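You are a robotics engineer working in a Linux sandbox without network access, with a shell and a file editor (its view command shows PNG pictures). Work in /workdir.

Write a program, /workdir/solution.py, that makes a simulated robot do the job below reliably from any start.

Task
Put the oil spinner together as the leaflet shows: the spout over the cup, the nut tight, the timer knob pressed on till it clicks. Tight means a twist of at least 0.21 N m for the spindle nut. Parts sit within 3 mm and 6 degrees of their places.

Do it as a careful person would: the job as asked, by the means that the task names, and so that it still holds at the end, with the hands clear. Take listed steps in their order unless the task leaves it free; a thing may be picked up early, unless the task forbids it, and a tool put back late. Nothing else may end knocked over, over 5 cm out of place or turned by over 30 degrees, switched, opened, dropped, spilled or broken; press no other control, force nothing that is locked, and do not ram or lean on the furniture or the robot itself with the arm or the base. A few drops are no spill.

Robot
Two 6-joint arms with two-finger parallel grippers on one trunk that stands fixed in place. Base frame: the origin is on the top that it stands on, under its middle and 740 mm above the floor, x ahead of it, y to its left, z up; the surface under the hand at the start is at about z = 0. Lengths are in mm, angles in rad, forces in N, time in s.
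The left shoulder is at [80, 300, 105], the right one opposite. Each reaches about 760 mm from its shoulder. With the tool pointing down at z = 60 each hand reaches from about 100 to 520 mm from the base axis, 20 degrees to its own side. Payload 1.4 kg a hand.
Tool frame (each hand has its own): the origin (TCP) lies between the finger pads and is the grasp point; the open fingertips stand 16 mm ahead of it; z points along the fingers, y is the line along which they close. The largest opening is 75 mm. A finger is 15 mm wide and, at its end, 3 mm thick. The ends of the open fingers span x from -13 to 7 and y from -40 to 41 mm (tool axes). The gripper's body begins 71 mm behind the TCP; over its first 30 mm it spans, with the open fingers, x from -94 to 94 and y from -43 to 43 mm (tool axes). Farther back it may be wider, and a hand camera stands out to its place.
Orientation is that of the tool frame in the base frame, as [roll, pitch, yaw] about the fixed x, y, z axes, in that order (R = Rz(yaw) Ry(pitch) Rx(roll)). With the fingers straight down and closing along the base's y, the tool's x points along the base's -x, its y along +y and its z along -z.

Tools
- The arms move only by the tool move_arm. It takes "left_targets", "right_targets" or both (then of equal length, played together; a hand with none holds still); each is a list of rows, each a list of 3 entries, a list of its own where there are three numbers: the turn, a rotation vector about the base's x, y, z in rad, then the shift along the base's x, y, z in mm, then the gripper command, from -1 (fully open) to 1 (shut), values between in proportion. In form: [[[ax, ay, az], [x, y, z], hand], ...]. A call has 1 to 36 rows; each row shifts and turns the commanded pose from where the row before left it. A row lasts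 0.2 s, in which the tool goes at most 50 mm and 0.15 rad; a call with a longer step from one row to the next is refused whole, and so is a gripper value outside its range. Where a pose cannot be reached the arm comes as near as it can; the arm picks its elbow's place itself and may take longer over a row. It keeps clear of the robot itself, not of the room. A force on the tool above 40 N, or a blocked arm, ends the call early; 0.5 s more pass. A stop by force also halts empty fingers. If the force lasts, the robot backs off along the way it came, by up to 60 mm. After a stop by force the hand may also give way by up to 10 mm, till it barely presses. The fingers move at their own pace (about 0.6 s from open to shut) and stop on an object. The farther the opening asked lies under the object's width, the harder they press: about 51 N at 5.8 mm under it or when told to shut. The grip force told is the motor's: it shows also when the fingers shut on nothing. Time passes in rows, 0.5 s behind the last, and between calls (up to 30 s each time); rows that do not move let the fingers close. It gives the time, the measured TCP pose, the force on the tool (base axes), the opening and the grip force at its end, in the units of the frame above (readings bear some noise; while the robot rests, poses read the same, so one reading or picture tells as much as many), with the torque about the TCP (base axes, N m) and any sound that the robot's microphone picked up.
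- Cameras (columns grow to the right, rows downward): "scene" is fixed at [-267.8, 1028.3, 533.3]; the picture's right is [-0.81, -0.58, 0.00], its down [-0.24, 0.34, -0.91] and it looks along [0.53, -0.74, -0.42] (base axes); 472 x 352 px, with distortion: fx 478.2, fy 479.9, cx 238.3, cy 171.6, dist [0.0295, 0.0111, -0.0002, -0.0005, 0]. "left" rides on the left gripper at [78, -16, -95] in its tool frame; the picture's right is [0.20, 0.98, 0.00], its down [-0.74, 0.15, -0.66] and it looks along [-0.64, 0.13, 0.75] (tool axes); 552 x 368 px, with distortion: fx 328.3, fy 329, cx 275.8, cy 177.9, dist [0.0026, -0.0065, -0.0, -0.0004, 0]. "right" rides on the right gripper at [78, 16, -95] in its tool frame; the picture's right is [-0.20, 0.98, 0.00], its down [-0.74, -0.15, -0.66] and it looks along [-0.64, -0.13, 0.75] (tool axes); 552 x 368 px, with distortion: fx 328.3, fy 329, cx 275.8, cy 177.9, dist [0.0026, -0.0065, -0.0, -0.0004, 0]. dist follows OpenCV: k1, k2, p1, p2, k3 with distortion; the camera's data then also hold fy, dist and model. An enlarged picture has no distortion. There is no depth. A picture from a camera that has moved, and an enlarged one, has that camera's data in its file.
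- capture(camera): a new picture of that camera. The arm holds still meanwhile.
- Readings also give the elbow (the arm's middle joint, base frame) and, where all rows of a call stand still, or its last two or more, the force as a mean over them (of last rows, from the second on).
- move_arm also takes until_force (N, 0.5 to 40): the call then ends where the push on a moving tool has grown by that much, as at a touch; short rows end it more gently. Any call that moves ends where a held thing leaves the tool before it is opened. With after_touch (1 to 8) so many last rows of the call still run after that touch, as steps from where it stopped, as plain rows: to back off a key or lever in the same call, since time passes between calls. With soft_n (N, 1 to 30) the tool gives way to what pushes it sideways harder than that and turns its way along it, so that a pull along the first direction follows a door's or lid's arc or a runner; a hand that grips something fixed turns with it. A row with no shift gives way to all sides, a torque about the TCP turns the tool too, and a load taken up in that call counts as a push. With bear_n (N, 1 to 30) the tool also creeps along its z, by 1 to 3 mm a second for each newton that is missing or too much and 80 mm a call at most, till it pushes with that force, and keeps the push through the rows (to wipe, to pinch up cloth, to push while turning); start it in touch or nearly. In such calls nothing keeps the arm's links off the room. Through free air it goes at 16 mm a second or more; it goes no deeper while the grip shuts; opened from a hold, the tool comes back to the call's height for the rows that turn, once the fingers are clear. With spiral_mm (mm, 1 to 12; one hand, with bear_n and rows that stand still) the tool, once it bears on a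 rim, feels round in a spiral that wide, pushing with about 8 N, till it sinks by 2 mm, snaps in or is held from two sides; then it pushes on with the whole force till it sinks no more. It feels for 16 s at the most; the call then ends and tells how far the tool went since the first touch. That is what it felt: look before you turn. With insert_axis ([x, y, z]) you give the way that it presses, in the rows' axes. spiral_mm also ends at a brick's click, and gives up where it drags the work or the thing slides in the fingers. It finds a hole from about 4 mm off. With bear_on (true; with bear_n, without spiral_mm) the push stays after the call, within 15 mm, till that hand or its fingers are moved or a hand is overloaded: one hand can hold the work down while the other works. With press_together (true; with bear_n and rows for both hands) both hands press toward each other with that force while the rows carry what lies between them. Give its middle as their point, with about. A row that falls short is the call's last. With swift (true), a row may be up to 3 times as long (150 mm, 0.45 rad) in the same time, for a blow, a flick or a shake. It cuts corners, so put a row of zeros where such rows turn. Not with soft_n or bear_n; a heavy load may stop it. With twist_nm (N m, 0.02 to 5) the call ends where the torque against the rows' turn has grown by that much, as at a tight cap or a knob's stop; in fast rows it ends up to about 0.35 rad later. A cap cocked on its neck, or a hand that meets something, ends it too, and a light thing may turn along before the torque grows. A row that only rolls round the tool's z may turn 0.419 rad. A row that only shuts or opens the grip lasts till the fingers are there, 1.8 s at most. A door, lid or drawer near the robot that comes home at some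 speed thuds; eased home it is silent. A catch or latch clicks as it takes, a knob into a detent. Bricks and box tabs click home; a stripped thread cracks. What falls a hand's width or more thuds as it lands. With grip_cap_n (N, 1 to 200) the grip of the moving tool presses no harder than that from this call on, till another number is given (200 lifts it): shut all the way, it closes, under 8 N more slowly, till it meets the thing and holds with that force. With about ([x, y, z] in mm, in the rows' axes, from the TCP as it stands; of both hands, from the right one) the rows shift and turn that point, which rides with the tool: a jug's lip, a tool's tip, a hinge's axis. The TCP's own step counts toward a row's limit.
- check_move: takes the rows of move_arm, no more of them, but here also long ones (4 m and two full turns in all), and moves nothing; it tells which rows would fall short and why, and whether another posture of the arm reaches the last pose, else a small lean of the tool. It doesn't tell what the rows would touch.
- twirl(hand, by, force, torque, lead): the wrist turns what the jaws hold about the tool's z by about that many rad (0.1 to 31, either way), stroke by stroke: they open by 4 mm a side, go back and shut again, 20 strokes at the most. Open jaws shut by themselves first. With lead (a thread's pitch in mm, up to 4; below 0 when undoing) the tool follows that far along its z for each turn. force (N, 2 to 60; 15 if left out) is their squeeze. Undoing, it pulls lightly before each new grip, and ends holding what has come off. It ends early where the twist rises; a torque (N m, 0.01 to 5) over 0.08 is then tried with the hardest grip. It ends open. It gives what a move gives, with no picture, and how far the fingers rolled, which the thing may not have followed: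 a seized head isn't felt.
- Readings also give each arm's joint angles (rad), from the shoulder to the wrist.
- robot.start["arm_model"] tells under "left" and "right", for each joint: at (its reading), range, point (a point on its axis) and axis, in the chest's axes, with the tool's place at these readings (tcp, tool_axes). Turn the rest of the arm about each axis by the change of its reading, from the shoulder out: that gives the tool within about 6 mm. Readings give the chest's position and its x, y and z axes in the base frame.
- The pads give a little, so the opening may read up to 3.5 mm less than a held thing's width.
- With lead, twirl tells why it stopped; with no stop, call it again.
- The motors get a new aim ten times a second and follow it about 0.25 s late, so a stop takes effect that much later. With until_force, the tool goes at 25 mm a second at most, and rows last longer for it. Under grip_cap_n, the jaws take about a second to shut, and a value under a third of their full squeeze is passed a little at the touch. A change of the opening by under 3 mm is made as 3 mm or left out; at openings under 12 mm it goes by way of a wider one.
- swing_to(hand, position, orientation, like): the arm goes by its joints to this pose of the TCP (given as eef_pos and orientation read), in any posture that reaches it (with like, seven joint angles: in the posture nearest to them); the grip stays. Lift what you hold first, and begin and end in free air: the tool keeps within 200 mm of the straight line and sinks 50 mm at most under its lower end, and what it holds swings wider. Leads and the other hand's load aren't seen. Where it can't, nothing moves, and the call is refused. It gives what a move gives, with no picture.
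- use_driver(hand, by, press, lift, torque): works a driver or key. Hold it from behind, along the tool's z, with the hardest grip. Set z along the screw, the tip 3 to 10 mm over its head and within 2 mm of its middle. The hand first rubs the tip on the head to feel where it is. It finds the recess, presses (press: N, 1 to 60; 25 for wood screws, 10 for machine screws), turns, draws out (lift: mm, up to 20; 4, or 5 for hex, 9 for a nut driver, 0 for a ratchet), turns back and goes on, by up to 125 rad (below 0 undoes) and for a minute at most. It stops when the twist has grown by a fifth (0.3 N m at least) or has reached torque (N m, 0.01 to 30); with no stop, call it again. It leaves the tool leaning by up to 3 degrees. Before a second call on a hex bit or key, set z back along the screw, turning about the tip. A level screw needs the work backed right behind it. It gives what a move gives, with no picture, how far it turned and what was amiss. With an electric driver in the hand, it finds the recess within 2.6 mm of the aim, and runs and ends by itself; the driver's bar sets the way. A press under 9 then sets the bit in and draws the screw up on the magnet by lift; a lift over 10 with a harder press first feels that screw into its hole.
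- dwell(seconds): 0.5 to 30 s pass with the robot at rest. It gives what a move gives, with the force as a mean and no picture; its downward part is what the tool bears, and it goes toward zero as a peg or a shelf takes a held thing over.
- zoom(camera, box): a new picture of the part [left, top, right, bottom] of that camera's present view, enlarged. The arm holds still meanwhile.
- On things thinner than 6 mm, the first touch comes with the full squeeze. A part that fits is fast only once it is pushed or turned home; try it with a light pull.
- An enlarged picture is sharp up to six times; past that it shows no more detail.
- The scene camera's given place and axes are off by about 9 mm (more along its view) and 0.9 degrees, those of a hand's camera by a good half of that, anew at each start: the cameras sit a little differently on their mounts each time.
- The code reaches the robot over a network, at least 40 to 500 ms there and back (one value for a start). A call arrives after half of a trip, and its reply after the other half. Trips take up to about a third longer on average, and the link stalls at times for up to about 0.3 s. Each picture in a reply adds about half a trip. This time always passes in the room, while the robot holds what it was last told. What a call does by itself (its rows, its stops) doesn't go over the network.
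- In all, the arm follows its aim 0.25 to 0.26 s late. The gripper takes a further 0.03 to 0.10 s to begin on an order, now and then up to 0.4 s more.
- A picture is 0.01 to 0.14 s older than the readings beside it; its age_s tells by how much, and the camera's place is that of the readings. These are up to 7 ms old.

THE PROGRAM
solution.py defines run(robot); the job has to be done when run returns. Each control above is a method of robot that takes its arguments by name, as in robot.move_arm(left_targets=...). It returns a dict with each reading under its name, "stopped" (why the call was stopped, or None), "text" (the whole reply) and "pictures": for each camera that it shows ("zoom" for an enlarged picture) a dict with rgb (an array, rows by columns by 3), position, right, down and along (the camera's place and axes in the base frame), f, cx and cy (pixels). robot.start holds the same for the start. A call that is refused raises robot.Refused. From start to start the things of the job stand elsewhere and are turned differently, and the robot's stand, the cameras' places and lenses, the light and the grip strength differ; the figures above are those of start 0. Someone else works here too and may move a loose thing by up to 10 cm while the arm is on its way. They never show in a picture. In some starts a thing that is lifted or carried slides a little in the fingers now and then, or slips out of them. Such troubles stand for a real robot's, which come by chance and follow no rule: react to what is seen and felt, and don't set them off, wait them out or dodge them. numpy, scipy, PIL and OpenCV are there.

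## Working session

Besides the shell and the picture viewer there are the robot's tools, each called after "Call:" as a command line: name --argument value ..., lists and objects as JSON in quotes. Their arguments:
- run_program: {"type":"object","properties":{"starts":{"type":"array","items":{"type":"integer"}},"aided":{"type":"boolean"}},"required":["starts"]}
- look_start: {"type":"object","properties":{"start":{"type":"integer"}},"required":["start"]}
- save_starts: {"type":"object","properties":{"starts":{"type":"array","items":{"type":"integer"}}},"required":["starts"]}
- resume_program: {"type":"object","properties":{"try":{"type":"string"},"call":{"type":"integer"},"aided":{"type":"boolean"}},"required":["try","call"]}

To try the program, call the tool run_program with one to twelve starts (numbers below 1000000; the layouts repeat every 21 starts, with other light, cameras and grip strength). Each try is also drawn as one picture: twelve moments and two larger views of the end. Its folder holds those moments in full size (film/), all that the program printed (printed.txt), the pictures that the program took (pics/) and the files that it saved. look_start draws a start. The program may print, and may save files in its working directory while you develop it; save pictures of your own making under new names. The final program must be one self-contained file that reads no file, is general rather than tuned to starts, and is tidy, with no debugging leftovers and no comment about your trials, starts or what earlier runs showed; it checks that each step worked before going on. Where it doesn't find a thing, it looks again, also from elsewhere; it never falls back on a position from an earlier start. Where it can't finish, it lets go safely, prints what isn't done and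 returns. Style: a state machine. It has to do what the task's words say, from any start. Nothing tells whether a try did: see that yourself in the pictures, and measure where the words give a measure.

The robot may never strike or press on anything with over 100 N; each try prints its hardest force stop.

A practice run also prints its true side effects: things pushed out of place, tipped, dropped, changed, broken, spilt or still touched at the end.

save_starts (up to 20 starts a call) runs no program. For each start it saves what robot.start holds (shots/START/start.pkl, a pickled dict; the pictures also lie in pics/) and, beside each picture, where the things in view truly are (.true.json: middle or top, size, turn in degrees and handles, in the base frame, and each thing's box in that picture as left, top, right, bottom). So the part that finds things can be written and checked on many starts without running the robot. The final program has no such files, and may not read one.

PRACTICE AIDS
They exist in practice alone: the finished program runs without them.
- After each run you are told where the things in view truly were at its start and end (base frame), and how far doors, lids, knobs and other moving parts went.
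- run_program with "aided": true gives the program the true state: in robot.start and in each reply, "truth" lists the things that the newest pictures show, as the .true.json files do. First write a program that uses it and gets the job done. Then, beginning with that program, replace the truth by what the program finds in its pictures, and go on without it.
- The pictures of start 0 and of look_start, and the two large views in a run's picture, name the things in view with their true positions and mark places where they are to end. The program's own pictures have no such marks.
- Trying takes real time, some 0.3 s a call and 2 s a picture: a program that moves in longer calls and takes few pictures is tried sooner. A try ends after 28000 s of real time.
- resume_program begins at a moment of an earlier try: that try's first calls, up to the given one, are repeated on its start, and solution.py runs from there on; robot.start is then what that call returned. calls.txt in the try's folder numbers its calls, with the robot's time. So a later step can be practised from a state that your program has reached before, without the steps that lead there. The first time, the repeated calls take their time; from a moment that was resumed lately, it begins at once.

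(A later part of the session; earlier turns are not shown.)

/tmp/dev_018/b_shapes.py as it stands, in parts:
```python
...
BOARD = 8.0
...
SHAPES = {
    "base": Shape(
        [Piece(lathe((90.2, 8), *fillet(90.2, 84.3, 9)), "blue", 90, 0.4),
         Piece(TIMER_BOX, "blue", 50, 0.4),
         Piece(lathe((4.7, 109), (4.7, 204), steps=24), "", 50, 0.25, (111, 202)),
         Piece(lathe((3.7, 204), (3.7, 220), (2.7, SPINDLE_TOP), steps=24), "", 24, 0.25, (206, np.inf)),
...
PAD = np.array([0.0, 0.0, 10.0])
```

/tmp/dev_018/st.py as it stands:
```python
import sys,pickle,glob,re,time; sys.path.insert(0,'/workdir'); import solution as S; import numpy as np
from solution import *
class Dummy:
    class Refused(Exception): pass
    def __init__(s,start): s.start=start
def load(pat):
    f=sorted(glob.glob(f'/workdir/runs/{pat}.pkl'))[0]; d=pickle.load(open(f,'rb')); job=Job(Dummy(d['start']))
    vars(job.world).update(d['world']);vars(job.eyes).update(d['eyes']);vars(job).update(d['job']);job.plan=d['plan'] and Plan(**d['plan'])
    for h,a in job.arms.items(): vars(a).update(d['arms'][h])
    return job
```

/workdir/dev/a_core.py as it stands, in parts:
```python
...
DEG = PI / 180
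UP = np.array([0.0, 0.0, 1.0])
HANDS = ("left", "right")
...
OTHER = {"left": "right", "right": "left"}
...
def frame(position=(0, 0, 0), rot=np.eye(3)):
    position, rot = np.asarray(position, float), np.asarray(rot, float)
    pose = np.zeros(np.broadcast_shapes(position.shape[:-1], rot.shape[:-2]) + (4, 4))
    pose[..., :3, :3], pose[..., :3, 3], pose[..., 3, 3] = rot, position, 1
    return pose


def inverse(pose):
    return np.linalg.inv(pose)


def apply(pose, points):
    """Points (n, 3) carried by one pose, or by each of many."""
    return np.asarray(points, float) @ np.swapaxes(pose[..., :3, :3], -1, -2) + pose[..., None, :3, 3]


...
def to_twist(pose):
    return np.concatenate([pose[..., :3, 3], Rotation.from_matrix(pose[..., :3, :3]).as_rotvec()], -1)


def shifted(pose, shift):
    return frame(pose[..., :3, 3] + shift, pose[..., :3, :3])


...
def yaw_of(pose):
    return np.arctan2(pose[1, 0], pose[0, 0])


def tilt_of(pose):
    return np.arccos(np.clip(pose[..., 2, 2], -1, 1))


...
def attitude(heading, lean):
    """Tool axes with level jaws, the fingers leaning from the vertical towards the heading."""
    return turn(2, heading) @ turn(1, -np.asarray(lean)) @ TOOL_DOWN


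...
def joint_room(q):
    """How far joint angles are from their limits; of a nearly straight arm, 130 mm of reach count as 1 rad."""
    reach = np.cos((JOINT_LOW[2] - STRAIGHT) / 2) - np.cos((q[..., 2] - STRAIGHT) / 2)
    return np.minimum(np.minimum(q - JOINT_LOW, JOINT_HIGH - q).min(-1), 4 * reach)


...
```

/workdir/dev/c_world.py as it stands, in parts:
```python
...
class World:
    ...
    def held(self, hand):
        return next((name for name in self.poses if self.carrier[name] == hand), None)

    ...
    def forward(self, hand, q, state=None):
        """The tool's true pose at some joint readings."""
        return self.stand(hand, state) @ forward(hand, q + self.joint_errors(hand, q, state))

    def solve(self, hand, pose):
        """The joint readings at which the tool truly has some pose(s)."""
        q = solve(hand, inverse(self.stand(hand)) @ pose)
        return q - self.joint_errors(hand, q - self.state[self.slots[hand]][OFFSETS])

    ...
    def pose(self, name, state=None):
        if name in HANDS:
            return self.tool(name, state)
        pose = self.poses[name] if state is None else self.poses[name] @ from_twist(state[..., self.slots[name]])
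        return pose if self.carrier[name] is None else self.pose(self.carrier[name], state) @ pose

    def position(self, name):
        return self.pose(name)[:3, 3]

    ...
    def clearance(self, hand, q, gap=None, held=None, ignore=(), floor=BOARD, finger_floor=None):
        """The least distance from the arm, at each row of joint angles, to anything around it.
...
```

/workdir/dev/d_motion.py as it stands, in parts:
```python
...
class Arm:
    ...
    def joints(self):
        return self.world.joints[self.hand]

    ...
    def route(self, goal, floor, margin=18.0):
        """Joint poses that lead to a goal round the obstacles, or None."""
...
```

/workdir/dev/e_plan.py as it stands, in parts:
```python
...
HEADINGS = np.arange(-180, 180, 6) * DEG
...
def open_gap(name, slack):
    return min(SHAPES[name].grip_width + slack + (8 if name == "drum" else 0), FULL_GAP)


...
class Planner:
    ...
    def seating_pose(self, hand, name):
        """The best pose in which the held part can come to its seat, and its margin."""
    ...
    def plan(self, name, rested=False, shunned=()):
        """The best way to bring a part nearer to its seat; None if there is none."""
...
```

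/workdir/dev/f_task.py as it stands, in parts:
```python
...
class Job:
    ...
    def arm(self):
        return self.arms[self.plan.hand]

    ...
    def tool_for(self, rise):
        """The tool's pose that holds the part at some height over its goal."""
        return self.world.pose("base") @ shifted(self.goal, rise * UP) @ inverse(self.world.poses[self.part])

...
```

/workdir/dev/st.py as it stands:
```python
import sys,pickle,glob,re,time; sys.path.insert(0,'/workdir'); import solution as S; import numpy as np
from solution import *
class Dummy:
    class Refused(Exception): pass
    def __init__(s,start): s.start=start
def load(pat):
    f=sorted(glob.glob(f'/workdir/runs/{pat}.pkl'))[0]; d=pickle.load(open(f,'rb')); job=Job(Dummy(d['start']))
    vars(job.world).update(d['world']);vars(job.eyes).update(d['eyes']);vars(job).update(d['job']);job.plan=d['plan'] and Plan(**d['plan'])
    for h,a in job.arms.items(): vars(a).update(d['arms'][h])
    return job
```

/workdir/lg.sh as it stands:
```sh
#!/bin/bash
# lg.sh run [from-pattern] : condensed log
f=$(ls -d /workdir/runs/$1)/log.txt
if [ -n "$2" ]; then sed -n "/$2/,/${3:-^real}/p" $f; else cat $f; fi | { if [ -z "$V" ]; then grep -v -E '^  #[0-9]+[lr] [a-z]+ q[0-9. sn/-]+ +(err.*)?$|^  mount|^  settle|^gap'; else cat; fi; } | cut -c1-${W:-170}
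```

```bash
cd /workdir; W=200 ./lg.sh 019_start3 "== enter seal" | head -50; cat dev/e_eyes.py
```

```text
== enter seal #77 t189
  #79r nut q0.03 s0 n30 0/0/0 REJ 
  #80l seal q0.99 s1 n37 10 REJ 
doubt [0.3 1.4 0.8 0.7 0.6 6.4]
align [-0.3 -3.2 -3.9 -1.   0.3  0.8] 1.1 ['base', 'seal']
  #82r nut q0.02 s0 n30 0/0/0 REJ 
  #85r nut q0.02 s0 n30 0/0/0 REJ 
doubt [1.2 0.3 0.4 0.4 0.9 7.5]
align [-0.4 -0.5  0.2  0.1 -0.4  2.3] 1.0 ['base', 'seal']
descend 104.0 [-0.5 -1.1  0.6  0.3 -0.5  2.4] F[1.2 1.4 1.5] T[-6.  2.  1.]
  #88r nut q0.03 s1 n30 0/0/1 REJ 
entered [-0.8 -1.4 -8.6  0.3 -0.5  3.1]
== lower seal #89 t198
lowered 0 [ 0.3 -0.  14.6 -2.2  0.8 -0. ] F[-2.5 -2.3  9.2] T[-1.  1.  4.]
seal: it sticks on the spindle
== recover seal #90 t203
== carry seal #91 t207
  #93r nut q0.04 s2 n30 0/0/1 REJ 
  #95r nut q0.02 s0 n30 0/0/0 REJ 
== enter seal #96 t211
  #98r nut q0.04 s0 n30 0/0/0 REJ 
doubt [0.2 0.2 0.2 0.2 0.3 5. ]
align [ 1.3 -0.7  0.4 -0.2 -0.2  0.4] 0.2 ['base', 'seal']
descend 104.0 [ 1.5 -1.3  0.6 -0.2 -0.2  0.4] F[0.3 0.1 1.4] T[ 2. -2. -4.]
  #101r nut q0.03 s0 n31 0/0/0 REJ 
entered [ 1.1 -1.1 -8.4 -0.2 -0.3 -0.1]
== lower seal #102 t216
lowered 0 [ 0.2 -1.1 12.9 -1.8  1.1 -0.1] F[-2.2 -2.4  8.4] T[ 1.  3. -2.]
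seal: it sticks on the spindle
== recover seal #103 t221
== carry seal #104 t225
  #106r nut q0.02 s0 n30 0/0/0 REJ 
  #108r nut q0.02 s1 n30 0/0/0 REJ 
== enter seal #109 t229
  #111r nut q0.02 s1 n30 0/0/0 REJ 
doubt [0.2 0.2 0.3 0.2 0.2 3.8]
align [-0.3 -0.6  0.2 -0.2 -0.3  0.6] 0.2 ['base', 'seal']
descend 104.0 [-0.6 -1.  -0.2 -0.2 -0.3  0.6] F[2.  0.6 1.7] T[-4.  6.  2.]
  #114r nut q0.03 s1 n30 0/0/0 REJ 
entered [-0.6 -1.2 -9.1 -0.2 -0.4 -0.1]
== lower seal #115 t234
lowered 0 [-0.5 -1.1 12.7 -2.1  1.3 -0.1] F[-1.6 -2.2  7.8] T[ 1.  1. -1.]
seal: it sticks on the spindle
== recover seal #116 t238
== set_down seal #117 t242
touch 6 lag 0.4 [-0.2 -0.3  5.1 -0.4  0.  -1.4] F[-0.6 -0.1  1. ] T[-5. -2.  1.]
touch 9 lag 0.8 [-0.1  0.1  2.4 -0.1  0.1 -1.3] F[-0.9 -2.1  1. ] T[-4.  1.  0.]
touch 12 lag 0.8 [-0.1 -0.5 -0.5 -0.2  0.  -1.3] F[-0.7  0.6  0.4] T[-3.  0.  0.]
touch 15 lag 0.5 [-0.1 -1.  -3.8 -0.2  0.  -1.3] F[ 0.9 -0.9  1.1] T[-2. -1.  2.]
touch 18 lag 2.9 [-0.1 -0.7 -4.4 -0.2  0.  -1.3] F[-0.4  1.7  0.3] T[1. 0. 0.]


# ---------------------------------------------------------------- looking

LYING_TILT = {"base": 0.15, "cup": 2, "drum": 0.7, "seal": 8, "hub": 9, "basket": 3.5, "nut": 3, "lid": 3, "knob": 9}
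GOOD_FIT = 0.46
# For a part to count as found: its least candidate score, its least number of edge points, and the least share of
# them that must show on each of its first pieces. Parts that others could be mistaken for come first.
PROOF = {"base": (0.15, 70, (0.33, 0.33)), "drum": (0.3, 80, (0.6, 0.6)), "basket": (0.3, 80, (0.62, 0.62)),
         "lid": (0.35, 60, (0.6, 0, 0.45)), "hub": (0.4, 26, (0.5, 0.3)), "cup": (0.5, 50, (0.5, 0.55)),
         "seal": (0.7, 24, (0.65,)), "nut": (0.35, 22, (0.35, 0, 0.25)), "knob": (0.45, 28, (0.47, 0.55))}


def lying_doubt(name, shift):
    return spread([shift, shift, 0.2 if name == "base" else 4.5], [LYING_TILT[name]] * 2 + [15])


def ring_kernel(inner, outer):
    y, x = np.mgrid[-int(outer) - 1:int(outer) + 2, -int(outer) - 1:int(outer) + 2]
    radius = np.hypot(x, y)
    ring = ramp(radius, inner - 1, inner) * ramp(radius, outer + 1, outer)
    return (ring / ring.sum()).astype(np.float32), np.arctan2(y, x)


def smear(image, kernel):
    return cv2.filter2D(image.astype(np.float32), -1, kernel.astype(np.float32), borderType=cv2.BORDER_CONSTANT)


class Eyes:
    """Takes pictures with the hand cameras, finds parts in them and updates the world."""

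    def __init__(self, robot, world, arms, rng):
        self.robot, self.world, self.arms, self.rng = robot, world, arms, rng
        self.spout_found = False
        self.blank = {hand: Picture(hand, robot.start["pictures"][hand]) for hand in HANDS}

    def capture(self, hand):
        return Picture(hand, self.robot.capture(camera=hand)["pictures"][hand])

    def zoom(self, hand, points, border=12.0):
        """A picture enlarged round some points of the base frame."""
        whole = self.blank[hand]
        seen = apply(inverse(self.world.camera(hand)), points)
        pixels = np.clip(whole.project(seen), 0, whole.size)
        low, high = pixels.min(0), pixels.max(0)
        scale = whole.focal[0] / max(seen[:, 2].mean(), 60)
        share = np.clip(((high - low + 2 * border * scale) / whole.size).max(), max(0.18, scale / 3.5), 1)
        if share > 0.9:
            return self.capture(hand)
        corner = np.clip((low + high - share * whole.size) / 2, 0, (1 - share) * whole.size)
        box = [int(value) for value in (*corner, *(corner + share * whole.size))]
        return Picture(hand, self.robot.zoom(camera=hand, box=box)["pictures"]["zoom"])

    def visibility(self, hand, name, solids=None):
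        """A test of which points of a part, at some pose in the camera, can be seen."""
        camera = self.world.camera(hand)

        def visible(points, pose):
            own = behind_solids(inverse(pose)[:3, 3], points, solids or SHAPES[name].opaque)
            return ~own & ~self.world.hidden(camera[None, :3, 3], apply(camera @ pose, points), [name])
        return visible

    def open_image(self, picture, pixels):
        """Which pixels the camera's own gripper leaves free."""
        mount = self.world.mount(picture.hand)
        rays = np.concatenate([(pixels - picture.centre) / picture.focal, np.ones(pixels.shape[:-1] + (1,))], -1)
        return picture.contains(pixels) & ~behind_gripper(mount[:3, 3], apply(mount, 500 * rays.reshape(-1, 3)),
                                                          self.world.gap[picture.hand], 1.5).reshape(pixels.shape[:-1])

    def calibrate_mount(self, picture):
        """Finds the camera's place on the gripper from the open fingertips."""
        guess, covariance = self.world.expect(picture.hand, picture.hand)
        fit = fit_model(picture, guess, covariance, FINGERTIPS, lambda points, _: np.ones(len(points), bool), self.rng)
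        if fit and min(fit.share(0), fit.share(1)) > 0.5:
            self.world.update(picture.hand, picture.hand, fit)

    def track(self, picture, name):
        """Fits a part near where it is believed to be; the fit if it is a good one, else None."""
        world, pieces, visible = self.world, SHAPES[name].pieces, self.visibility(picture.hand, name)
        guess, covariance = world.expect(picture.hand, name)
        lying = world.carrier[name] is None and not (name == "base" and world.sure(name))
        fit = fit_model(picture, guess, covariance * 1.5, pieces, visible, self.rng, 0.3 if lying else 0.65)
        if not fit or fit.lines.count < 16:
            return None
        for angle in (6, 14):
            if world.carrier[name] in HANDS and (fit.quality < 0.58 or fit.surprise > 24):
                slide = world.about_pads(name, spread([6, 2, 6], [4, angle, 4]))
                slid = fit_model(picture, guess, covariance + slide, pieces, visible, self.rng, 0.5)
                if slid and slid.lines.count >= 38 and slid.quality > max(0.6, fit.quality + 0.15 * (fit.surprise <= 24) - 0.02):
                    world.loosen(name, slide)
                    fit = slid
        if fit.quality < GOOD_FIT or fit.surprise > 24:
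            if world.carrier[name] is None and fit.lines.count >= 1.3 * PROOF[name][1]:
                world.evidence[name] *= 0.7 if world.sure(name) and fit.quality > 0.25 else 0.3
            return None
        world.update(picture.hand, name, fit)
        world.evidence[name] = min(world.evidence[name] + fit.quality * min(fit.lines.count / PROOF[name][1], 1), 2.5)
        return fit

    def track_all(self, picture):
        """Tracks the known parts, the spinner and what is on it first; gives the names of those that were seen."""
        names = sorted(self.world.poses, key=lambda name: (
            name != "base", self.world.carrier[name] != "base", -SHAPES[name].radius))
        fits = {name: self.track(picture, name) for name in names}
        seen = {name for name, fit in fits.items() if fit}
        return seen | {"spout"} if "drum" in seen and self.track_spout(picture) else seen

    def look(self, hand, points=None, border=12.0):
        """Takes a picture, enlarged round the points if they are given, and tracks the parts in it."""
        return self.track_all(self.capture(hand) if points is None else self.zoom(hand, points, border))

    def skin(self, name):
        return apply(self.world.pose(name), SHAPES[name].skin)

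    def candidates(self, picture, name, count=3):
        """Places, with scores, where the picture laid onto the plane of a part's top shows its circle and colour."""
        shape, back = SHAPES[name], inverse(self.world.camera(picture.hand))
        cell = 2.5 if shape.radius > 50 else 1.5
        xs, ys = np.arange(-60, 700, cell), np.arange(-560, 560, cell) + inverse(back)[1, 3]
        grid = np.stack([*np.meshgrid(xs, ys), np.full((len(ys), len(xs)), shape.height + 5.0)], -1)
        seen = apply(back, grid.reshape(-1, 3)).reshape(grid.shape)
        pixels = picture.project(seen)
        coarse = np.stack(np.meshgrid(np.arange(0, picture.size[0], 4), np.arange(0, picture.size[1], 4)), -1)
        free = cv2.erode(self.open_image(picture, coarse.astype(float)).astype(np.float32), np.ones((3, 3)))
        valid = (picture.sample(pixels / 4, free) > 0.5) & (seen[..., 2] > 40) & (np.linalg.norm(seen, axis=-1) < 640)
        flat = picture.sample(pixels)
        root_image = cv2.GaussianBlur(np.sqrt(flat + 0.01), (0, 0), 0.7)
        dx, dy = cv2.Sobel(root_image, -1, 1, 0) / 8, cv2.Sobel(root_image, -1, 0, 1) / 8
        weight = valid / ((dx * dx + dy * dy).sum(-1) + 0.012 ** 2)
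        radius = shape.radius / cell
        ring, angle = ring_kernel(radius * 0.97 - 0.3, radius * 1.03 + 0.3)
        cover = smear(valid, ring)
        roundness = (smear(weight * (dx * dx - dy * dy).sum(-1), ring * np.cos(2 * angle))
                     + smear(weight * 2 * (dx * dy).sum(-1), ring * np.sin(2 * angle))) / np.maximum(cover, 0.7)
        match = colour_match(flat, shape.colour) * valid
        if name in ("base", "cup"):
            foot = picture.project(seen - 0.8 * shape.height * back[:3, 2])
            match *= np.maximum(colour_match(picture.sample(foot), shape.colour), picture.sample(foot / 4, free) < 0.5)
        disc = ring_kernel(radius * 0.35, radius * 0.8)[0]
        inside = smear(match, disc) / np.maximum(smear(valid, disc), 0.5)
        score = np.maximum(roundness, 0) * inside
        if shape.colour != "steel":
            around = ring_kernel(radius * 1.2, radius * 1.7)[0]
            score += 0.4 * inside * np.maximum(inside - smear(match, around) / np.maximum(smear(valid, around), 0.1), 0)
        score *= (cover > 0.4) & (grid[..., 0] > 10) & (grid[..., 0] < 650) & (abs(grid[..., 1]) < 760)
        for other in self.world.poses:
            if name not in (other, "base") and self.world.carrier[other] is None and self.world.evidence[other] > 0.4:
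                for x, y, taken, *_ in SHAPES[other].solids:
                    middle = apply(self.world.pose(other), [[x, y, 0]])[0]
                    score *= np.linalg.norm(grid[..., :2] - middle[:2], axis=-1) > 0.8 * (taken + shape.radius) - 10
        rows, columns = np.nonzero((score == maximum_filter(score, int(1.5 * radius) | 1)) & (score > 0.06))
        order = np.argsort(-score[rows, columns])[:count]
        return [(score[rows[k], columns[k]], grid[rows[k], columns[k]] - shape.height * UP) for k in order]

    def timer_yaw(self, picture, place):
        """The side of the spinner's base on which its blue timer box stands."""
        yaws = np.arange(0, 2 * PI, 5 * DEG)
        box = block(np.linspace(105, 140, 4), np.linspace(-24, 24, 5), (20, 53))
        points = apply(inverse(self.world.camera(picture.hand)) @ frame(place, turn(2, yaws)), box)
        pixels = picture.project(points)
        body = picture.project(apply(inverse(self.world.camera(picture.hand)) @ frame(place), lathe((98, 0), (98, 90))))
        mask = np.ones(picture.rgb.shape[:2], np.float32)
        cv2.fillConvexPoly(mask, cv2.convexHull(body.astype(np.int32)), 0)
        usable = picture.sample(pixels, mask) * self.open_image(picture, pixels)
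        blue = (usable * (colour_match(picture.sample(pixels), "blue") - 0.35)).mean(1)
        return yaws[blue.argmax()], blue.max()

    def fit_new(self, picture, name, pose):
        camera = self.world.camera(picture.hand)
        guess = inverse(camera) @ shifted(pose, -5 * UP * (name == "base"))
        ray = -inverse(guess)[:3, 3]
        doubt = lying_doubt(name, 2.5 + SHAPES[name].radius / 25)
        covariance = np.diag(np.hypot(doubt, spread(0, 2.5 if name == "base" else 0.7)) ** 2)
        covariance[:3, :3] += np.outer(ray, ray) * (0.05 if name == "base" else 0.015) ** 2
        return fit_model(picture, guess, covariance, SHAPES[name].pieces, self.visibility(picture.hand, name), self.rng)

    def adopt(self, picture, name, fit):
        pose = self.world.camera(picture.hand) @ fit.pose
        upright = frame([*pose[:2, 3], 0 if name == "base" else 4], turn(2, yaw_of(pose)))
        self.world.put(name, upright, lying_doubt(name, 40))
        self.spout_found &= name != "drum"
        self.world.update(picture.hand, name, fit)

    def spot(self, picture, names):
        """Looks for parts anywhere in a picture; gives (name, score, place) for what deserves another look."""
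        hints = []
        for name in (name for name in PROOF if name in names):
            least, count, shares = PROOF[name]
            for score, place in self.candidates(picture, name):
                yaw, blue = self.timer_yaw(picture, place) if name == "base" else (0, 1)
                fit = self.fit_new(picture, name, frame(place, turn(2, yaw))) if score > least and blue > 0.03 else None
                evidence = min(fit.quality * np.sqrt(score), 0.8) if fit else 0
                if (evidence > self.world.evidence[name] and fit.surprise < 17 and fit.lines.count >= count
                        and all(fit.share(index) >= share for index, share in enumerate(shares))):
                    self.adopt(picture, name, fit)
                    self.world.evidence[name] = evidence
                    hints.append((name, 2.0, self.world.position(name)))
                    break
                if score > 0.6 * least and (name == "base" or fit and fit.quality > 0.45):
                    hints.append((name, score, place))
        return hints

    def spot_loaded_base(self, picture):
        """Looks all round its last place for a spinner that has been moved with the drum on it."""
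        world = self.world
        before, pose, evidence, found = world.snapshot(), world.pose("base"), dict(world.evidence), []
        for shift in block(range(-90, 91, 45), range(-90, 91, 45), [0]):
            world.put("base", shifted(pose, shift), lying_doubt("base", 18))
            fits = [self.track(picture, name) for name in ("base", "drum")]
            if all(fits):
                found.append((sum(fit.weight.sum() for fit in fits), world.snapshot()))
            world.restore(before)
            world.evidence = dict(evidence)
        support, best = max(found, key=lambda pair: pair[0], default=(0, None))
        if support > 90:
            world.restore(best)
            world.evidence["base"] = 0.7

    def spout_turns(self, picture, pose, span):
        """The turns of a drum, within some span either way, at which the picture shows something like its spout."""
        yaws = np.arange(-span, span, 0.75 * DEG)
        along = apply(frame(rot=turn(2, yaws)), block(np.linspace(99, 124, 8), [0], [9]))
        axis = apply(pose, along)
        across = np.cross(axis[:, -1:] - axis[:, :1], axis)
        across /= np.linalg.norm(across, axis=-1, keepdims=True)
        colours = [np.sqrt(picture.sample(picture.project(axis + offset * across)) + 0.01) for offset in (-8, -4, 4, 8)]
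        sides = [np.linalg.norm(np.median(colours[a] - colours[b], axis=1), axis=-1) for a, b in ((0, 1), (3, 2))]
        visible = self.visibility(picture.hand, "drum", SHAPES["drum"].solids[:1])
        free = visible(along.reshape(-1, 3), pose).reshape(-1, 8) & picture.contains(picture.project(axis), 10)
        score = np.sqrt(sides[0] * sides[1]) * (free.mean(1) > 0.7)
        peaks = np.nonzero((score == maximum_filter1d(score, 15, mode="wrap")) & (score > 0.04))[0]
        return yaws[peaks[np.argsort(-score[peaks])[:4]]]

    def track_spout(self, picture):
        """Fits the spout of a drum that has just been tracked; tells whether it was seen."""
        world, visible = self.world, self.visibility(picture.hand, "drum")
        pose, covariance = world.expect(picture.hand, "drum")

        def fit_spout(yaw, doubt):
            fit = fit_model(picture, pose @ frame(rot=turn(2, yaw)), doubt, [SPOUT], visible, self.rng)
            return (fit.quality * min(fit.lines.count / 18, 1) * (fit.surprise < 16) if fit else 0.0), fit

        quality, fit = fit_spout(0.0, 1.5 * covariance) if self.spout_found else (0.0, None)
        if quality < 0.58 and (fit or not self.spout_found):
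            turned = [fit_spout(yaw, np.diag(spread(0.4, [0.1, 0.1, 1]) ** 2))
                      for yaw in self.spout_turns(picture, pose, 25 * DEG if self.spout_found else PI)]
            best, other = max(turned, key=lambda pair: pair[0], default=(0.0, None))
            if best > max(quality + 0.12, 0.53):
                world.spin("drum", yaw_of(inverse(pose) @ other.pose), 4 * DEG)
                quality, fit, self.spout_found = best, other, True
        if quality > 0.44:
            world.update(picture.hand, "drum", fit)
        return quality > 0.44

    def viewpoints(self, hand, targets, distances, slopes, worth=None, spotlight=False, apart=None, most_shared=1.0,
                   margin=22.0):
        """Yields free joint angles at which a camera sees most of some points, with which it sees, the best first.

        slopes is the range of the view's angle below the level. With spotlight each try aims at
        one of the points, not at their middle. apart is a direction that the view should not share:
        the cosine between them stays under most_shared.
        """
        world, arm, rng, count = self.world, self.arms[hand], self.rng, 30000
        worth = np.ones(len(targets)) if worth is None else worth
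        aims = targets[rng.choice(len(targets), count, p=worth / worth.sum())] if spotlight else targets.mean(0)
        slope, distance = rng.uniform(*slopes, count) * DEG, rng.uniform(*distances, count)
        sight = turn(2, rng.uniform(-PI, PI, count)) @ turn(1, PI / 2 + slope)
        rot = sight @ turn(2, rng.uniform(-PI, PI, count)) @ turn(0, -rng.uniform(0, 0.3, count))
        cameras = frame(aims - distance[:, None] * sight[..., 2], rot)
        tools = cameras @ inverse(world.mount(hand))
        joints = arm.solve(tools)
        floor, shared = world.unexplored, abs(sight[..., 2] @ (np.zeros(3) if apart is None else apart))
        keep = np.nonzero((joint_room(joints) > 0.08) & (np.minimum(tools, cameras)[:, 2, 3] > floor + margin + 12)
                          & (shared < most_shared))[0][:900]
        if not len(keep):
            return
        cameras, joints = cameras[keep], joints[keep]
        points = apply(inverse(cameras), targets)
        sees = self.open_image(self.blank[hand], self.blank[hand].project(points) * 1.06 - 0.06 * self.blank[hand].centre)
        sees &= (points[..., 2] > 60) & (np.linalg.norm(points, axis=-1) < 1.35 * distances[1])
        sees &= ~world.hidden(cameras[:, None, :3, 3], targets[None], hands=[OTHER[hand]])
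        score = (sees * worth).sum(1) / worth.sum()
        score = score / max(score.max(), 1e-6) - 0.04 * np.linalg.norm(joints - arm.joints, axis=1) - 0.6 * shared[keep] ** 2
        order = [k for k in np.argsort(-score) if sees[k].any()][:300]
        for first in range(0, len(order), 50):
            batch = np.array(order[first:first + 50])
            for k in batch[world.clearance(hand, joints[batch], held=arm.held(), floor=floor) > margin]:
                yield joints[k], sees[k]

    def view(self, hand, *wishes, **options):
        """Moves a camera to a viewpoint; gives which of the points it sees there, or None."""
        viewpoints = islice(self.viewpoints(hand, *wishes, **options), 4)
        return next((sees for joints, sees in viewpoints if self.arms[hand].travel(joints)), None)

    def search(self, names, cells, worth, pictures):
        """Looks over the table, the likelier cells first, until each of some parts has been seen twice."""
        world, hand, hinted = self.world, None, []
        for _ in range(pictures):
            missing = [name for name in names if not self.world.sure(name)]
            if not missing:
                break
            split = world.position("base")[1] / 2 if "base" in world.poses else 0.0
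            weights = worth @ [name in missing for name in SHAPES]
            shares = {side: weights * (0.02 + ramp(SIDE[side] * (cells[:, 1] - split), -90, 60)) + 1e-9 for side in HANDS}
            free = [side for side in HANDS if not world.held(side)]
            last, hand = hand, max(free, key=lambda side: shares[side].sum() * (2.2 if side == hand else 1))
            if hand != last and len(free) == 2:
                self.arms[OTHER[hand]].park()
            few = np.argsort(-shares[hand])[:160]
            far = (350, 500) if "base" in missing else (250, 400)
            loaded = "base" in missing and world.carrier.get("drum") == "base"
            sees = self.view(hand, cells[few], far, (30, 60) if loaded else (45, 90), shares[hand][few], spotlight=True)
            if sees is None:
                worth[few[:40]] *= 0.5
                continue
            worth[few[sees]] *= 0.12
            picture = self.capture(hand)
            self.calibrate_mount(picture)
            if "base" not in self.track_all(picture) and loaded:
                self.spot_loaded_base(picture)
                continue
            for name, score, place in self.spot(picture, [name for name in missing if not self.world.sure(name)]):
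                if score >= 2 or not any(other == name and np.linalg.norm(place - seen) < 45 for other, seen in hinted):
                    hinted.append((name, place))
                    shape = SHAPES[name]
                    ring = place + lathe((shape.footprint + 22, shape.height + 5), (shape.footprint + 22, 10), steps=6)
                    cells = np.vstack([cells, ring])
                    worth = np.vstack([worth, np.outer(np.full(len(ring), score), [other == name for other in SHAPES])])
        return all(self.world.sure(name) for name in names)

    def find(self, names, pictures):
        """Searches the whole table; round the spinner and near a part's last known place first."""
        world = self.world
        cells = block(np.arange(50, 580, 35), np.arange(-700, 701, 35), [45 if "base" in names else 15])
        worth = np.zeros((len(cells), len(SHAPES)))
        for index, name in enumerate(SHAPES):
            if name == "base":
                worth[:, index] = np.exp(-0.5 * ((cells[:, :2] - [320, 0]) ** 2 / np.array([110, 190]) ** 2).sum(1))
            elif "base" in world.poses:
                away = np.linalg.norm((cells - world.position("base"))[:, :2] * [0.6, 1], axis=1)
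                worth[:, index] = np.exp(-0.5 * ((away - 320) / 150) ** 2) * (away > 100) * 0.25
            if name in world.poses:
                near = np.linalg.norm((cells - world.position(name))[:, :2], axis=1)
                worth[:, index] = 0.1 * worth[:, index] + np.exp(-0.5 * (near / 70) ** 2)
        return self.search(names, cells, worth * [name in names for name in SHAPES], pictures)

    def find_spout(self):
        """Looks round the drum's foot until its spout has been seen."""
        world, worth = self.world, np.ones(36)
        for _ in range(7):
            if self.spout_found:
                break
            middle = world.position("drum")
            points = middle + lathe((108, 10), steps=36)
            hand = HANDS[int(worth @ points[:, 1] / worth.sum() + self.rng.normal(0, 60) < 110)]
            self.arms[OTHER[hand]].park()
            sees = self.view(hand, points, (230, 380), (22, 70), worth, spotlight=True)
            if sees is not None:
                worth[sees] *= 0.1
                self.look(hand, np.vstack([self.skin("drum"), points[sees]]), 20)
        return self.spout_found
```

```bash
cd /workdir/dev; ls ../runs/019_start3 | head -80 | tr '\n' ' '; cat > t31.py <<'E'
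from st import *
j=load('019_start3/st0089*');w=j.world;arm=j.arm;name='seal'
rises=np.arange(0,56,5)
q=arm.solve(np.array([j.tool_for(r) for r in rises]))
print(rises)
print(w.clearance(arm.hand,q,open_gap(name,8)))
print(w.clearance(arm.hand,q,open_gap(name,8),ignore=['base']))
for r in (13,30,55): print(r,apply(inverse(j.tool_for(r))@w.pose('base'),[[0,0,222]]))
print(w.mounts['right'][:3,3])
E
OMP_NUM_THREADS=1 python3 t31.py; grep -h "lowered" ../runs/01[0-8]*/log.txt | head -30
```

```text
calls.txt film film.png log.pkl log.txt o010r.jpg o012r.jpg o014r.jpg o016r.jpg o019l.jpg o021l.jpg o024r.jpg o026r.jpg o028r.jpg o031l.jpg o033l.jpg o035l.jpg o037l.jpg o039l.jpg o042l.jpg o044l.jpg o046l.jpg o049l.jpg o051l.jpg o062r.jpg o065r.jpg o067r.jpg o069r.jpg o072r.jpg o074r.jpg o076r.jpg o077l.jpg o079r.jpg o080l.jpg o082r.jpg o083l.jpg o085r.jpg o086l.jpg o088r.jpg o089l.jpg o093r.jpg o095r.jpg o096l.jpg o098r.jpg o099l.jpg o101r.jpg o102l.jpg o106r.jpg o108r.jpg o109l.jpg o111r.jpg o112l.jpg o114r.jpg o115l.jpg o120r.jpg o134r.jpg o137r.jpg o139r.jpg o141r.jpg o144r.jpg o146r.jpg o148r.jpg o149l.jpg o152r.jpg o153l.jpg o155r.jpg o156l.jpg o160r.jpg o162r.jpg o163l.jpg o166r.jpg o167l.jpg o169r.jpg o170l.jpg o174r.jpg o176r.jpg o177l.jpg o180r.jpg o181l.jpg o183r.jpg [ 0  5 10 15 20 25 30 35 40 45 50 55]
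[-7.1 -3.8 -0.1  4.   5.8  9.6 14.2 19.  21.7 21.7 21.9 21.9]
[96.6 98.9 97.9 97.1 96.4 95.9 95.5 95.2 95.1 95.1 95.3 95.6]
13 [[-50.3  -1.1 -71.4]]
30 [[-41.5  -0.9 -56.9]]
55 [[-28.5  -0.7 -35.5]]
[ 78.   16.5 -95.6]
lowered [ 4.  -1.  -0.2  0.2 -0.9  0.7]
lowered [ 0.4 -0.6 10.3 -0.4 -0.2 -0.1]
lowered [ 1.5 -1.   8.1 -0.3 -0.4  0.1]
lowered [-1.4 -1.2  5.8 -0.8  0.4  0.4]
lowered [ 0.1  3.3 -2.1  0.7  0.  -0. ]
lowered [-0.2 -0.3  2.2 -0.   0.   0.2]
lowered [ 0.4 -1.1 24.8  0.2 -0.2 -0.3]
lowered 22 [-1.   1.8 -0.1  0.3 -0.  -0.2] F[ 1.2 -1.5  1.3] T[3. 3. 1.]
lowered 10 [-0.9  0.4 -0.2  0.5  0.4 -0.2] F[ 1.2 -1.3 -1.2] T[4. 1. 2.]
lowered 0.0 [ 0.7  1.4 -0.3  0.2  0.2  0.2] F[ 0.4 -1.5 -1.1] T[ 4.  5. -3.]
lowered 16 [-0.4 -0.   1.7 -0.2  0.2  0.2] F[0.9 0.6 1.8] T[-5.  2.  1.]
lowered 9 [ 0.8 -0.2  0.4 -0.2  0.5 -0.1] F[ 2.2 -2.5 -0.9] T[2. 0. 0.]
lowered 0.0 [-0.8  1.  -1.7  0.6  0.1  0.3] F[0.8 1.5 0.3] T[-1.  2. -3.]
lowered 25 [ 0.1 -0.4  0.8 -0.  -0.4 -0.1] F[ 1.1  0.2 -0.5] T[-2.  1.  1.]
lowered 9 [-0.2  0.  -0.6  0.3 -0.  -0.2] F[ 2.   2.  -1.4] T[-4.  5.  0.]
lowered 21 [-0.7 -0.5  0.4  0.4 -0.1  0.2] F[ 2.7 -2.   1.4] T[1. 3. 5.]
lowered 11 [ 0.2 -1.7  0.  -0.2 -0.4 -0.3] F[ 2.4 -0.7 -1.6] T[0. 6. 0.]
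lowered 0.0 [ 0.1 -0.6  0.3 -0.   0.  -0.1] F[ 0.7 -0.6  0.4] T[-1.  6. -1.]
lowered 24 [ 0.8 -1.8  1.1 -0.3 -0.8 -0.1] F[0.9 0.  1.4] T[ 1.  5. -2.]
lowered 4 [ 0.4 -0.1 -0.3 -0.1 -0.3 -0.3] F[ 2.2  0.4 -1.7] T[ 3.  9. -1.]
lowered 0.0 [ 0.5  0.5 -0.5  0.5  0.  -0.3] F[ 0.7 -0.3  1. ] T[-2.  2. -2.]
lowered 24 [-0.   1.5  0.7  0.3 -0.5  0.4] F[ 2.1 -1.2  0.4] T[0. 3. 4.]
lowered 8 [-1.1  0.3 -0.   0.   0.  -0.2] F[ 1.5 -1.  -0.2] T[-6.  8. -6.]
lowered 0.0 [ 0.6  0.6 -0.4 -0.2 -0.8  0.1] F[-0.6 -1.   1.3] T[ 9. 13. -1.]
lowered 16 [-0.   1.6  2.8  1.2  0.5 -0.2] F[ 1.  -0.6  1.9] T[5. 0. 6.]
lowered 7 [ 0.2 -1.3  0.8 -0.1 -0.2  0.5] F[ 1.5 -1.3 -1. ] T[-3.  4. -4.]
lowered 0.0 [-0.5 -1.  -0.8  0.   0.2 -0.1] F[ 0.8  0.1 -0.2] T[-2.  3.  1.]
```

```bash
cd /workdir/dev; ls ../runs/019_start14/st* ../runs/019_start5/st02* | xargs -n1 basename | tr '\n' ' '; cat > t32.py <<'E'
from st import *
for pat in ('019_start14/st0176_carry','019_start14/st0153_carry','019_start5/st0260_carry'):
    j=load(pat);w=j.world;arm=j.arm;name='knob';h=arm.hand
    print(pat,w.position('base'),yaw_of(w.pose('base'))/DEG,h)
    j.goal,m=j.planner.seating_pose(h,name);print('margin',m, 'in hand',to_twist(inverse(w.poses[name]))[:3], 'grasp',to_twist(j.plan.grasp)[:3])
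    outward=w.pose('base')[:3,0]
    for up in (-16,0,8,15,30,50,70):
      for out in (0,15):
        q=arm.solve(shifted(j.tool_for(16.5+up),out*outward))
        print(up,out,(q/DEG).round(0),f'room {joint_room(q):.3f}',w.clearance(h,q[None],held=arm.held()))
E
OMP_NUM_THREADS=1 python3 t32.py
```

```text
st0037_choose.pkl st0041_fetch.pkl st0051_set_down.pkl st0060_choose.pkl st0063_fetch.pkl st0075_carry.pkl st0087_enter.pkl st0094_lower.pkl st0096_check.pkl st0098_choose.pkl st0102_fetch.pkl st0112_carry.pkl st0122_enter.pkl st0134_lower.pkl st0137_check.pkl st0139_choose.pkl st0143_fetch.pkl st0153_carry.pkl st0153_recover.pkl st0153_set_down.pkl st0162_choose.pkl st0165_fetch.pkl st0176_carry.pkl st0176_recover.pkl st0176_set_down.pkl st0185_choose.pkl st0188_fetch.pkl st0200_carry.pkl st0200_recover.pkl st0200_set_down.pkl st0208_choose.pkl st0211_fetch.pkl st0223_carry.pkl st0223_finish.pkl st0223_recover.pkl st0223_set_down.pkl st0204_set_down.pkl st0214_choose.pkl st0217_fetch.pkl st0231_set_down.pkl st0244_choose.pkl st0248_fetch.pkl st0260_carry.pkl st0260_finish.pkl st0260_recover.pkl st0260_set_down.pkl 019_start14/st0176_carry [ 346.6 -125.5    0. ] -3.909768008206458 right
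margin 3.6593565376913375 in hand [-6.7 -0.2 21.2] grasp [-5.  -0.5 21.7]
-16 0 [  5.  40.  71.  75.  32. -76.] room 0.232 [5.9]
-16 15 [  5.  44.  64.  78.  32. -76.] room 0.178 [-2.5]
0 0 [  5.  40.  68.  78.  32. -76.] room 0.173 [5.7]
0 15 [  5.  44.  61.  81.  32. -76.] room 0.118 [8.]
8 0 [  5.  40.  66.  80.  32. -76.] room 0.143 [5.7]
8 15 [  5.  44.  59.  83.  32. -76.] room 0.086 [16.]
15 0 [  5.  40.  65.  81.  32. -76.] room 0.116 [5.6]
15 15 [  5.  44.  57.  85.  32. -76.] room 0.058 [19.5]
30 0 [  5.  40.  61.  85.  32. -76.] room 0.055 [5.4]
30 15 [  5.  44.  53.  88.  32. -76.] room -0.007 [19.3]
50 0 [  5.  40.  56.  90.  32. -76.] room -0.031 [5.2]
50 15 [  5.  45.  47.  94.  32. -76.] room -0.102 [19.1]
70 0 [  5.  41.  49.  95.  32. -76.] room -0.127 [2.8]
70 15 [  5.  48.  38. 100.  32. -76.] room -0.217 [16.5]
019_start14/st0153_carry [ 346.5 -125.5    0. ] -3.92363861287063 right
margin 0.0 in hand [-5.2 -0.2 25.7] grasp [-5.  -0.5 21.7]
-16 0 [ 31.   6. 119.  28. -15. 158.] room -0.699 [-43.]
-16 15 [ 30.   8. 116.  28. -14. 159.] room -0.723 [-42.7]
0 0 [ 31.   5. 116.  32. -15. 158.] room -0.699 [-39.]
0 15 [ 30.   7. 114.  32. -14. 159.] room -0.723 [-39.3]
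8 0 [ 31.   4. 115.  34. -15. 158.] room -0.700 [-40.]
8 15 [ 30.   7. 112.  33. -14. 159.] room -0.723 [-40.3]
15 0 [ 31.   4. 114.  35. -15. 158.] room -0.700 [-37.]
15 15 [ 30.   6. 111.  35. -14. 159.] room -0.724 [-37.3]
30 0 [ 31.   3. 111.  39. -15. 158.] room -0.700 [-35.9]
30 15 [ 30.   6. 108.  38. -14. 159.] room -0.724 [-35.5]
50 0 [ 31.   3. 107.  43. -15. 158.] room -0.701 [-35.6]
50 15 [ 30.   5. 104.  43. -14. 159.] room -0.724 [-35.9]
70 0 [ 31.   2. 103.  48. -15. 158.] room -0.701 [-26.1]
70 15 [ 30.   5. 100.  48. -14. 160.] room -0.725 [-24.9]
019_start5/st0260_carry [362.   65.7   0. ] -10.16745398954507 right
margin 3.579895202021799 in hand [-7.1 -0.9 16.7] grasp [-8.  -1.7 18.7]
-16 0 [  22.   45.   76.   40.   52. -116.] room 0.036 [4.9]
-16 15 [  21.   49.   69.   44.   52. -114.] room 0.061 [-1.9]
0 0 [  22.   44.   74.   43.   52. -116.] room 0.036 [6.9]
0 15 [  21.   48.   67.   47.   52. -114.] room 0.061 [8.]
8 0 [  22.   44.   73.   44.   52. -116.] room 0.036 [6.9]
8 15 [  21.   47.   66.   48.   52. -114.] room 0.061 [14.7]
15 0 [  22.   43.   72.   46.   52. -116.] room 0.036 [6.8]
15 15 [  21.   47.   65.   50.   52. -114.] room 0.061 [18.2]
30 0 [  22.   43.   69.   49.   52. -116.] room 0.036 [6.7]
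30 15 [  21.   47.   63.   53.   52. -114.] room 0.061 [21.7]
50 0 [  22.   42.   66.   53.   52. -116.] room 0.036 [6.5]
50 15 [  21.   46.   58.   57.   52. -114.] room 0.061 [21.5]
70 0 [  22.   42.   61.   57.   52. -116.] room 0.036 [6.4]
70 15 [  21.   46.   54.   62.   52. -114.] room 0.061 [21.4]
```

```bash
cd /workdir/dev; cat > t32.py <<'E'
from st import *
for pat in ('019_start14/st0176_carry','019_start14/st0200_carry','019_start5/st0260_carry'):
    j=load(pat);w=j.world;arm=j.arm;name='knob';h=arm.hand
    print(pat,w.position('knob'),(arm.joints/DEG).round(),w.unexplored,w.clearance(h,arm.joints[None],held=arm.held()), 'other parked',j.arms[OTHER[h]].parked)
    j.goal,m=j.planner.seating_pose(h,name)
    outward=w.pose('base')[:3,0]
    poses=[shifted(j.tool_for(16.5+up),out*outward) for up in (70,50,30,15,0) for out in (0,15)]
    q=arm.solve(np.array(poses));free=np.minimum(w.clearance(h,q,held=arm.held()),400*joint_room(q));print(free)
    g=q[free.clip(None,20).argmax()]
    for floor in (w.unexplored,55):
      for m in (18,8):
        t=time.time();r=arm.route(g,floor,m);print(floor,m,r and (np.array(r)/DEG).round(),time.time()-t)
    path=np.linspace(arm.joints,g,12);print(w.clearance(h,path,held=arm.held()),tilt_of(w.forward(h,path)@w.poses[name])/DEG)
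E
OMP_NUM_THREADS=1 python3 t32.py
```

```text
019_start14/st0176_carry [303.3 168.   42. ] [ 76.  49.  57.  65. -28. 110.] 84.0 [32.7] other parked True
[-51.  -86.7 -12.5 -40.8   5.4  -2.8   5.6  19.5   5.7   8. ]
84.0 18 None 0.3605642318725586
84.0 8 None 0.3052983283996582
55 18 None 0.43573737144470215
55 8 None 0.4250674247741699
[ 32.7  22.2  12.5  -8.1  -5.2  -5.  -19.7 -22.4 -22.5 -14.5  -1.5  19.5] [ 5.1 13.1 21.4 28.1 32.8 35.1 35.  32.2 27.1 19.8 10.7  0. ]
019_start14/st0200_carry [306.6 170.4  44.9] [ 76.  56.  42.  76. -29. 104.] 84.0 [36.2] other parked True
[ -93.7 -274.1  -48.2  -87.4  -10.1  -40.9    7.   -11.8    7.2    8.1]
84.0 18 None 0.34790515899658203
84.0 8 None 0.3966400623321533
55 18 None 0.3576517105102539
55 8 None 0.34875965118408203
[ 36.2  25.   15.   -0.2  -2.2  -5.2 -28.7 -33.7 -17.4 -13.7  -8.3   8.1] [ 2.6 11.1 18.7 24.7 28.8 30.8 30.7 28.3 23.9 17.5  9.5  0. ]
019_start5/st0260_carry [362.8  61.9 311.1] [ 70.  31.  42.  86. -50. 113.] 84.0 [46.9] other parked True
[ 6.4 21.4  6.5 21.5  6.7 21.7  6.8 18.2  6.9  8. ]
84.0 18 None 0.33620214462280273
84.0 8 None 0.31007981300354004
55 18 None 0.3493022918701172
55 8 None 0.32112812995910645
[ 46.9   9.8  -5.   -8.  -14.9 -22.4 -17.1 -18.1 -12.1  -6.9  -1.5  21.4] [ 1.6 19.2 37.5 53.1 64.8 71.3 71.5 65.4 54.  38.5 20.2  0.2]
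```

```bash
cd /workdir/dev; cat > t33.py <<'E'
from st import *
for pat in sys.argv[1:]:
    j=load(pat);w=j.world;name='knob';print(pat,w.position('base'),yaw_of(w.pose('base'))/DEG)
    leans=np.arange(-75,86,10)
    lean,heading=np.meshgrid(leans*DEG,HEADINGS,indexing='ij')
    g=frame(13*UP,attitude(heading,lean))@frame(-PAD)
    seat=frame(apply(w.pose('base'),[SHAPES['knob'].seat])[0])
    for h in HANDS:
        print(h,'heading -180..174')
        for i,l in enumerate(leans):
            qs=[w.solve(h,shifted(seat@g[i],r*UP)) for r in (0,17)]
            room=np.min([joint_room(q) for q in qs],0)*100
            cl=np.min([w.clearance(h,q,34,None,[name,OTHER[h]],BOARD,-3) for q in qs],0)
            ch=lambda r,c:'.' if r<1 else ('x' if c<0 else '%x'%min(int(min(r,c)),15))
            print(f'{l:4d}',''.join(ch(r,c) for r,c in zip(room,cl)),'  ',''.join('#' if c>5 else '+' if c>0 else '.' for c in cl))
E
OMP_NUM_THREADS=1 python3 t33.py 019_start14/st0139* 019_start5/st0244*
```

```text
019_start14/st0139* [ 346.1 -126.     0. ] -3.827400909759854
left heading -180..174
 -75 ............................................................    ............................#####+..........................
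 -65 ...x......................................x.................    ............................#####..........++...............
 -55 ..x.......................................1.................    ............................####+.........++................
 -45 ..x.........................................................    ............................+##+............................
 -35 ............................................................    ............................................................
 -25 ............................................................    ............................................................
 -15 ............................................................    ............................................................
  -5 ............................................................    ............................................................
   5 ............................................................    ............................................................
  15 ............................................................    ............................................................
  25 ............................................................    ............................................................
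  35 ............................................................    ............................................................
  45 ................xxxxxxxxxxxxxx..............................    ............................................................
  55 ..............xxxxxxxxxxxxxxxxxx............................    #+.........................................................#
  65 .............xxxxxxxxxxxxxxxxxxxx...........................    ##+........................................................#
  75 ............xxxxxxxxxxxxxxxxxxxxxx..........................    ###+......................................................+#
  85 .............xxxxxxxxxxxxxxxxxxxx...........................    ###+......................................................##
right heading -180..174
 -75 ..............xxx...................................xxx.....    ............................................................
 -65 .............xx1xx.................................xxxx.....    ...............+............................................
 -55 .............xx04x................................xxxxxx....    ...............++...........................................
 -45 ............xxxx14x...............................xxxxxx....    ................++..........................................
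 -35 ............xxxxx24...............................xxxxxx....    .................++.........................................
 -25 ............xxxxxx12.............................xxxxxx.....    ..................+++.......................................
 -15 .............xxxxxxx.............................xxxxxx.....    ....................+#+.....................................
  -5 .............xxxxxxxx..........................xxxxxxxx.....    ............................................................
   5 ..............xxxxxxxxxxxxxxxxxxxxxxxxxxxxxxxxxxxxxxxx......    ............................................................
  15 ..................xxxxxxxxxxxxxxxxxxxxxxxxxxxxxxxxx.........    ............................................................
  25 ...................xxxxxxxxxxxxxxxxxxxxxxxxxxxxxxx..........    ............................................................
  35 ....................xxxxxxxxxxxxxxxxxxxxxxxxxxxxx...........    ............................................................
  45 ....................xxxxxxxxxxxxxxxxxxxxxxxxxxxxx...........    ............................................................
  55 .....................xxxxxxxxxxxxxxxxxxxxxxxxxxx............    ............................................................
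  65 .....................xxxxxxxxxxxxxxxxxxxxxxxxxxx............    ............................................................
  75 ......................xxxxxxxxxxxxxxxxxxxxxxxxx.............    ............................................................
  85 .........................xxxxxxxxxxxxxxxxxxx................    ............................................................
019_start5/st0244* [361.7  65.4   0. ] -10.212208359246763
left heading -180..174
 -75 .....xxx...................................xx...............    ............................................................
 -65 ....xxxx..................................xxxx..............    ............................................................
 -55 ....xxxxx.................................xxxx..............    ............................................................
 -45 ....xxxxx................................xxxxx..............    ............................................................
 -35 ....xxxxx................................xxxxx..............    ............................................................
 -25 ....xxxxx................................xxxxx..............    ............................................................
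 -15 ....xxxxx................................xxxxx..............    ............................................................
  -5 ....xxxx..................................xxxx..............    ............................................................
   5 ............................................................    ............................................................
  15 .............xxxxxxxxxxxxxxxxxxxxxxxx.......................    ............................................................
  25 ............xxxxxxxxxxxxxxxxxxxxxxxxxx......................    ............................................................
  35 ............xxxxxxxxxxxxxxxxxxxxxxxxxxx.....................    ............................................................
  45 ............xxxxxxxxxxxxxxxxxxxxxxxxxxx.....................    ............................................................
  55 ............xxxxxxxxxxxxxxxxxxxxxxxxxxx.....................    ............................................................
  65 ............xxxxxxxxxxxxxxxxxxxxxxxxxx......................    ............................................................
  75 .............xxxxxxxxxxxxxxxxxxxxxxxxx......................    ............................................................
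  85 ................xxxxxxxxxxxxxxxxxxx.........................    ............................................................
right heading -180..174
 -75 ..................x....................................xx...    ...............................+............................
 -65 .................xx....................................xx...    ..............+++...........................................
 -55 .................xx....................................xxx..    ...............++...........................................
 -45 ................34x....................................xxx..    ................++..........................................
 -35 ................x4......................................xx..    .................++.........................................
 -25 ................xx......................................xx..    ............................................................
 -15 ............................................................    ............................................................
  -5 ............................................................    ............................................................
   5 ............................................................    ............................................................
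  15 ............................................................    ............................................................
  25 ...................................xxxx.....................    ............................................................
  35 ............................xxxxxxxxxxxxxxxxxx..............    ............................................................
  45 ..........................xxxxxxxxxxxxxxxxxxxxxx............    ............................................................
  55 ..........................xxxxxxxxxxxxxxxxxxxxxxx...........    ............................................................
  65 .........................xxxxxxxxxxxxxxxxxxxxxxxx...........    ............................................................
  75 .........................xxxxxxxxxxxxxxxxxxxxx01x...........    ++............................................++............
  85 ...........................xxxxxxxxxxxxxxxxxxxx.............    +++........................................................+
```

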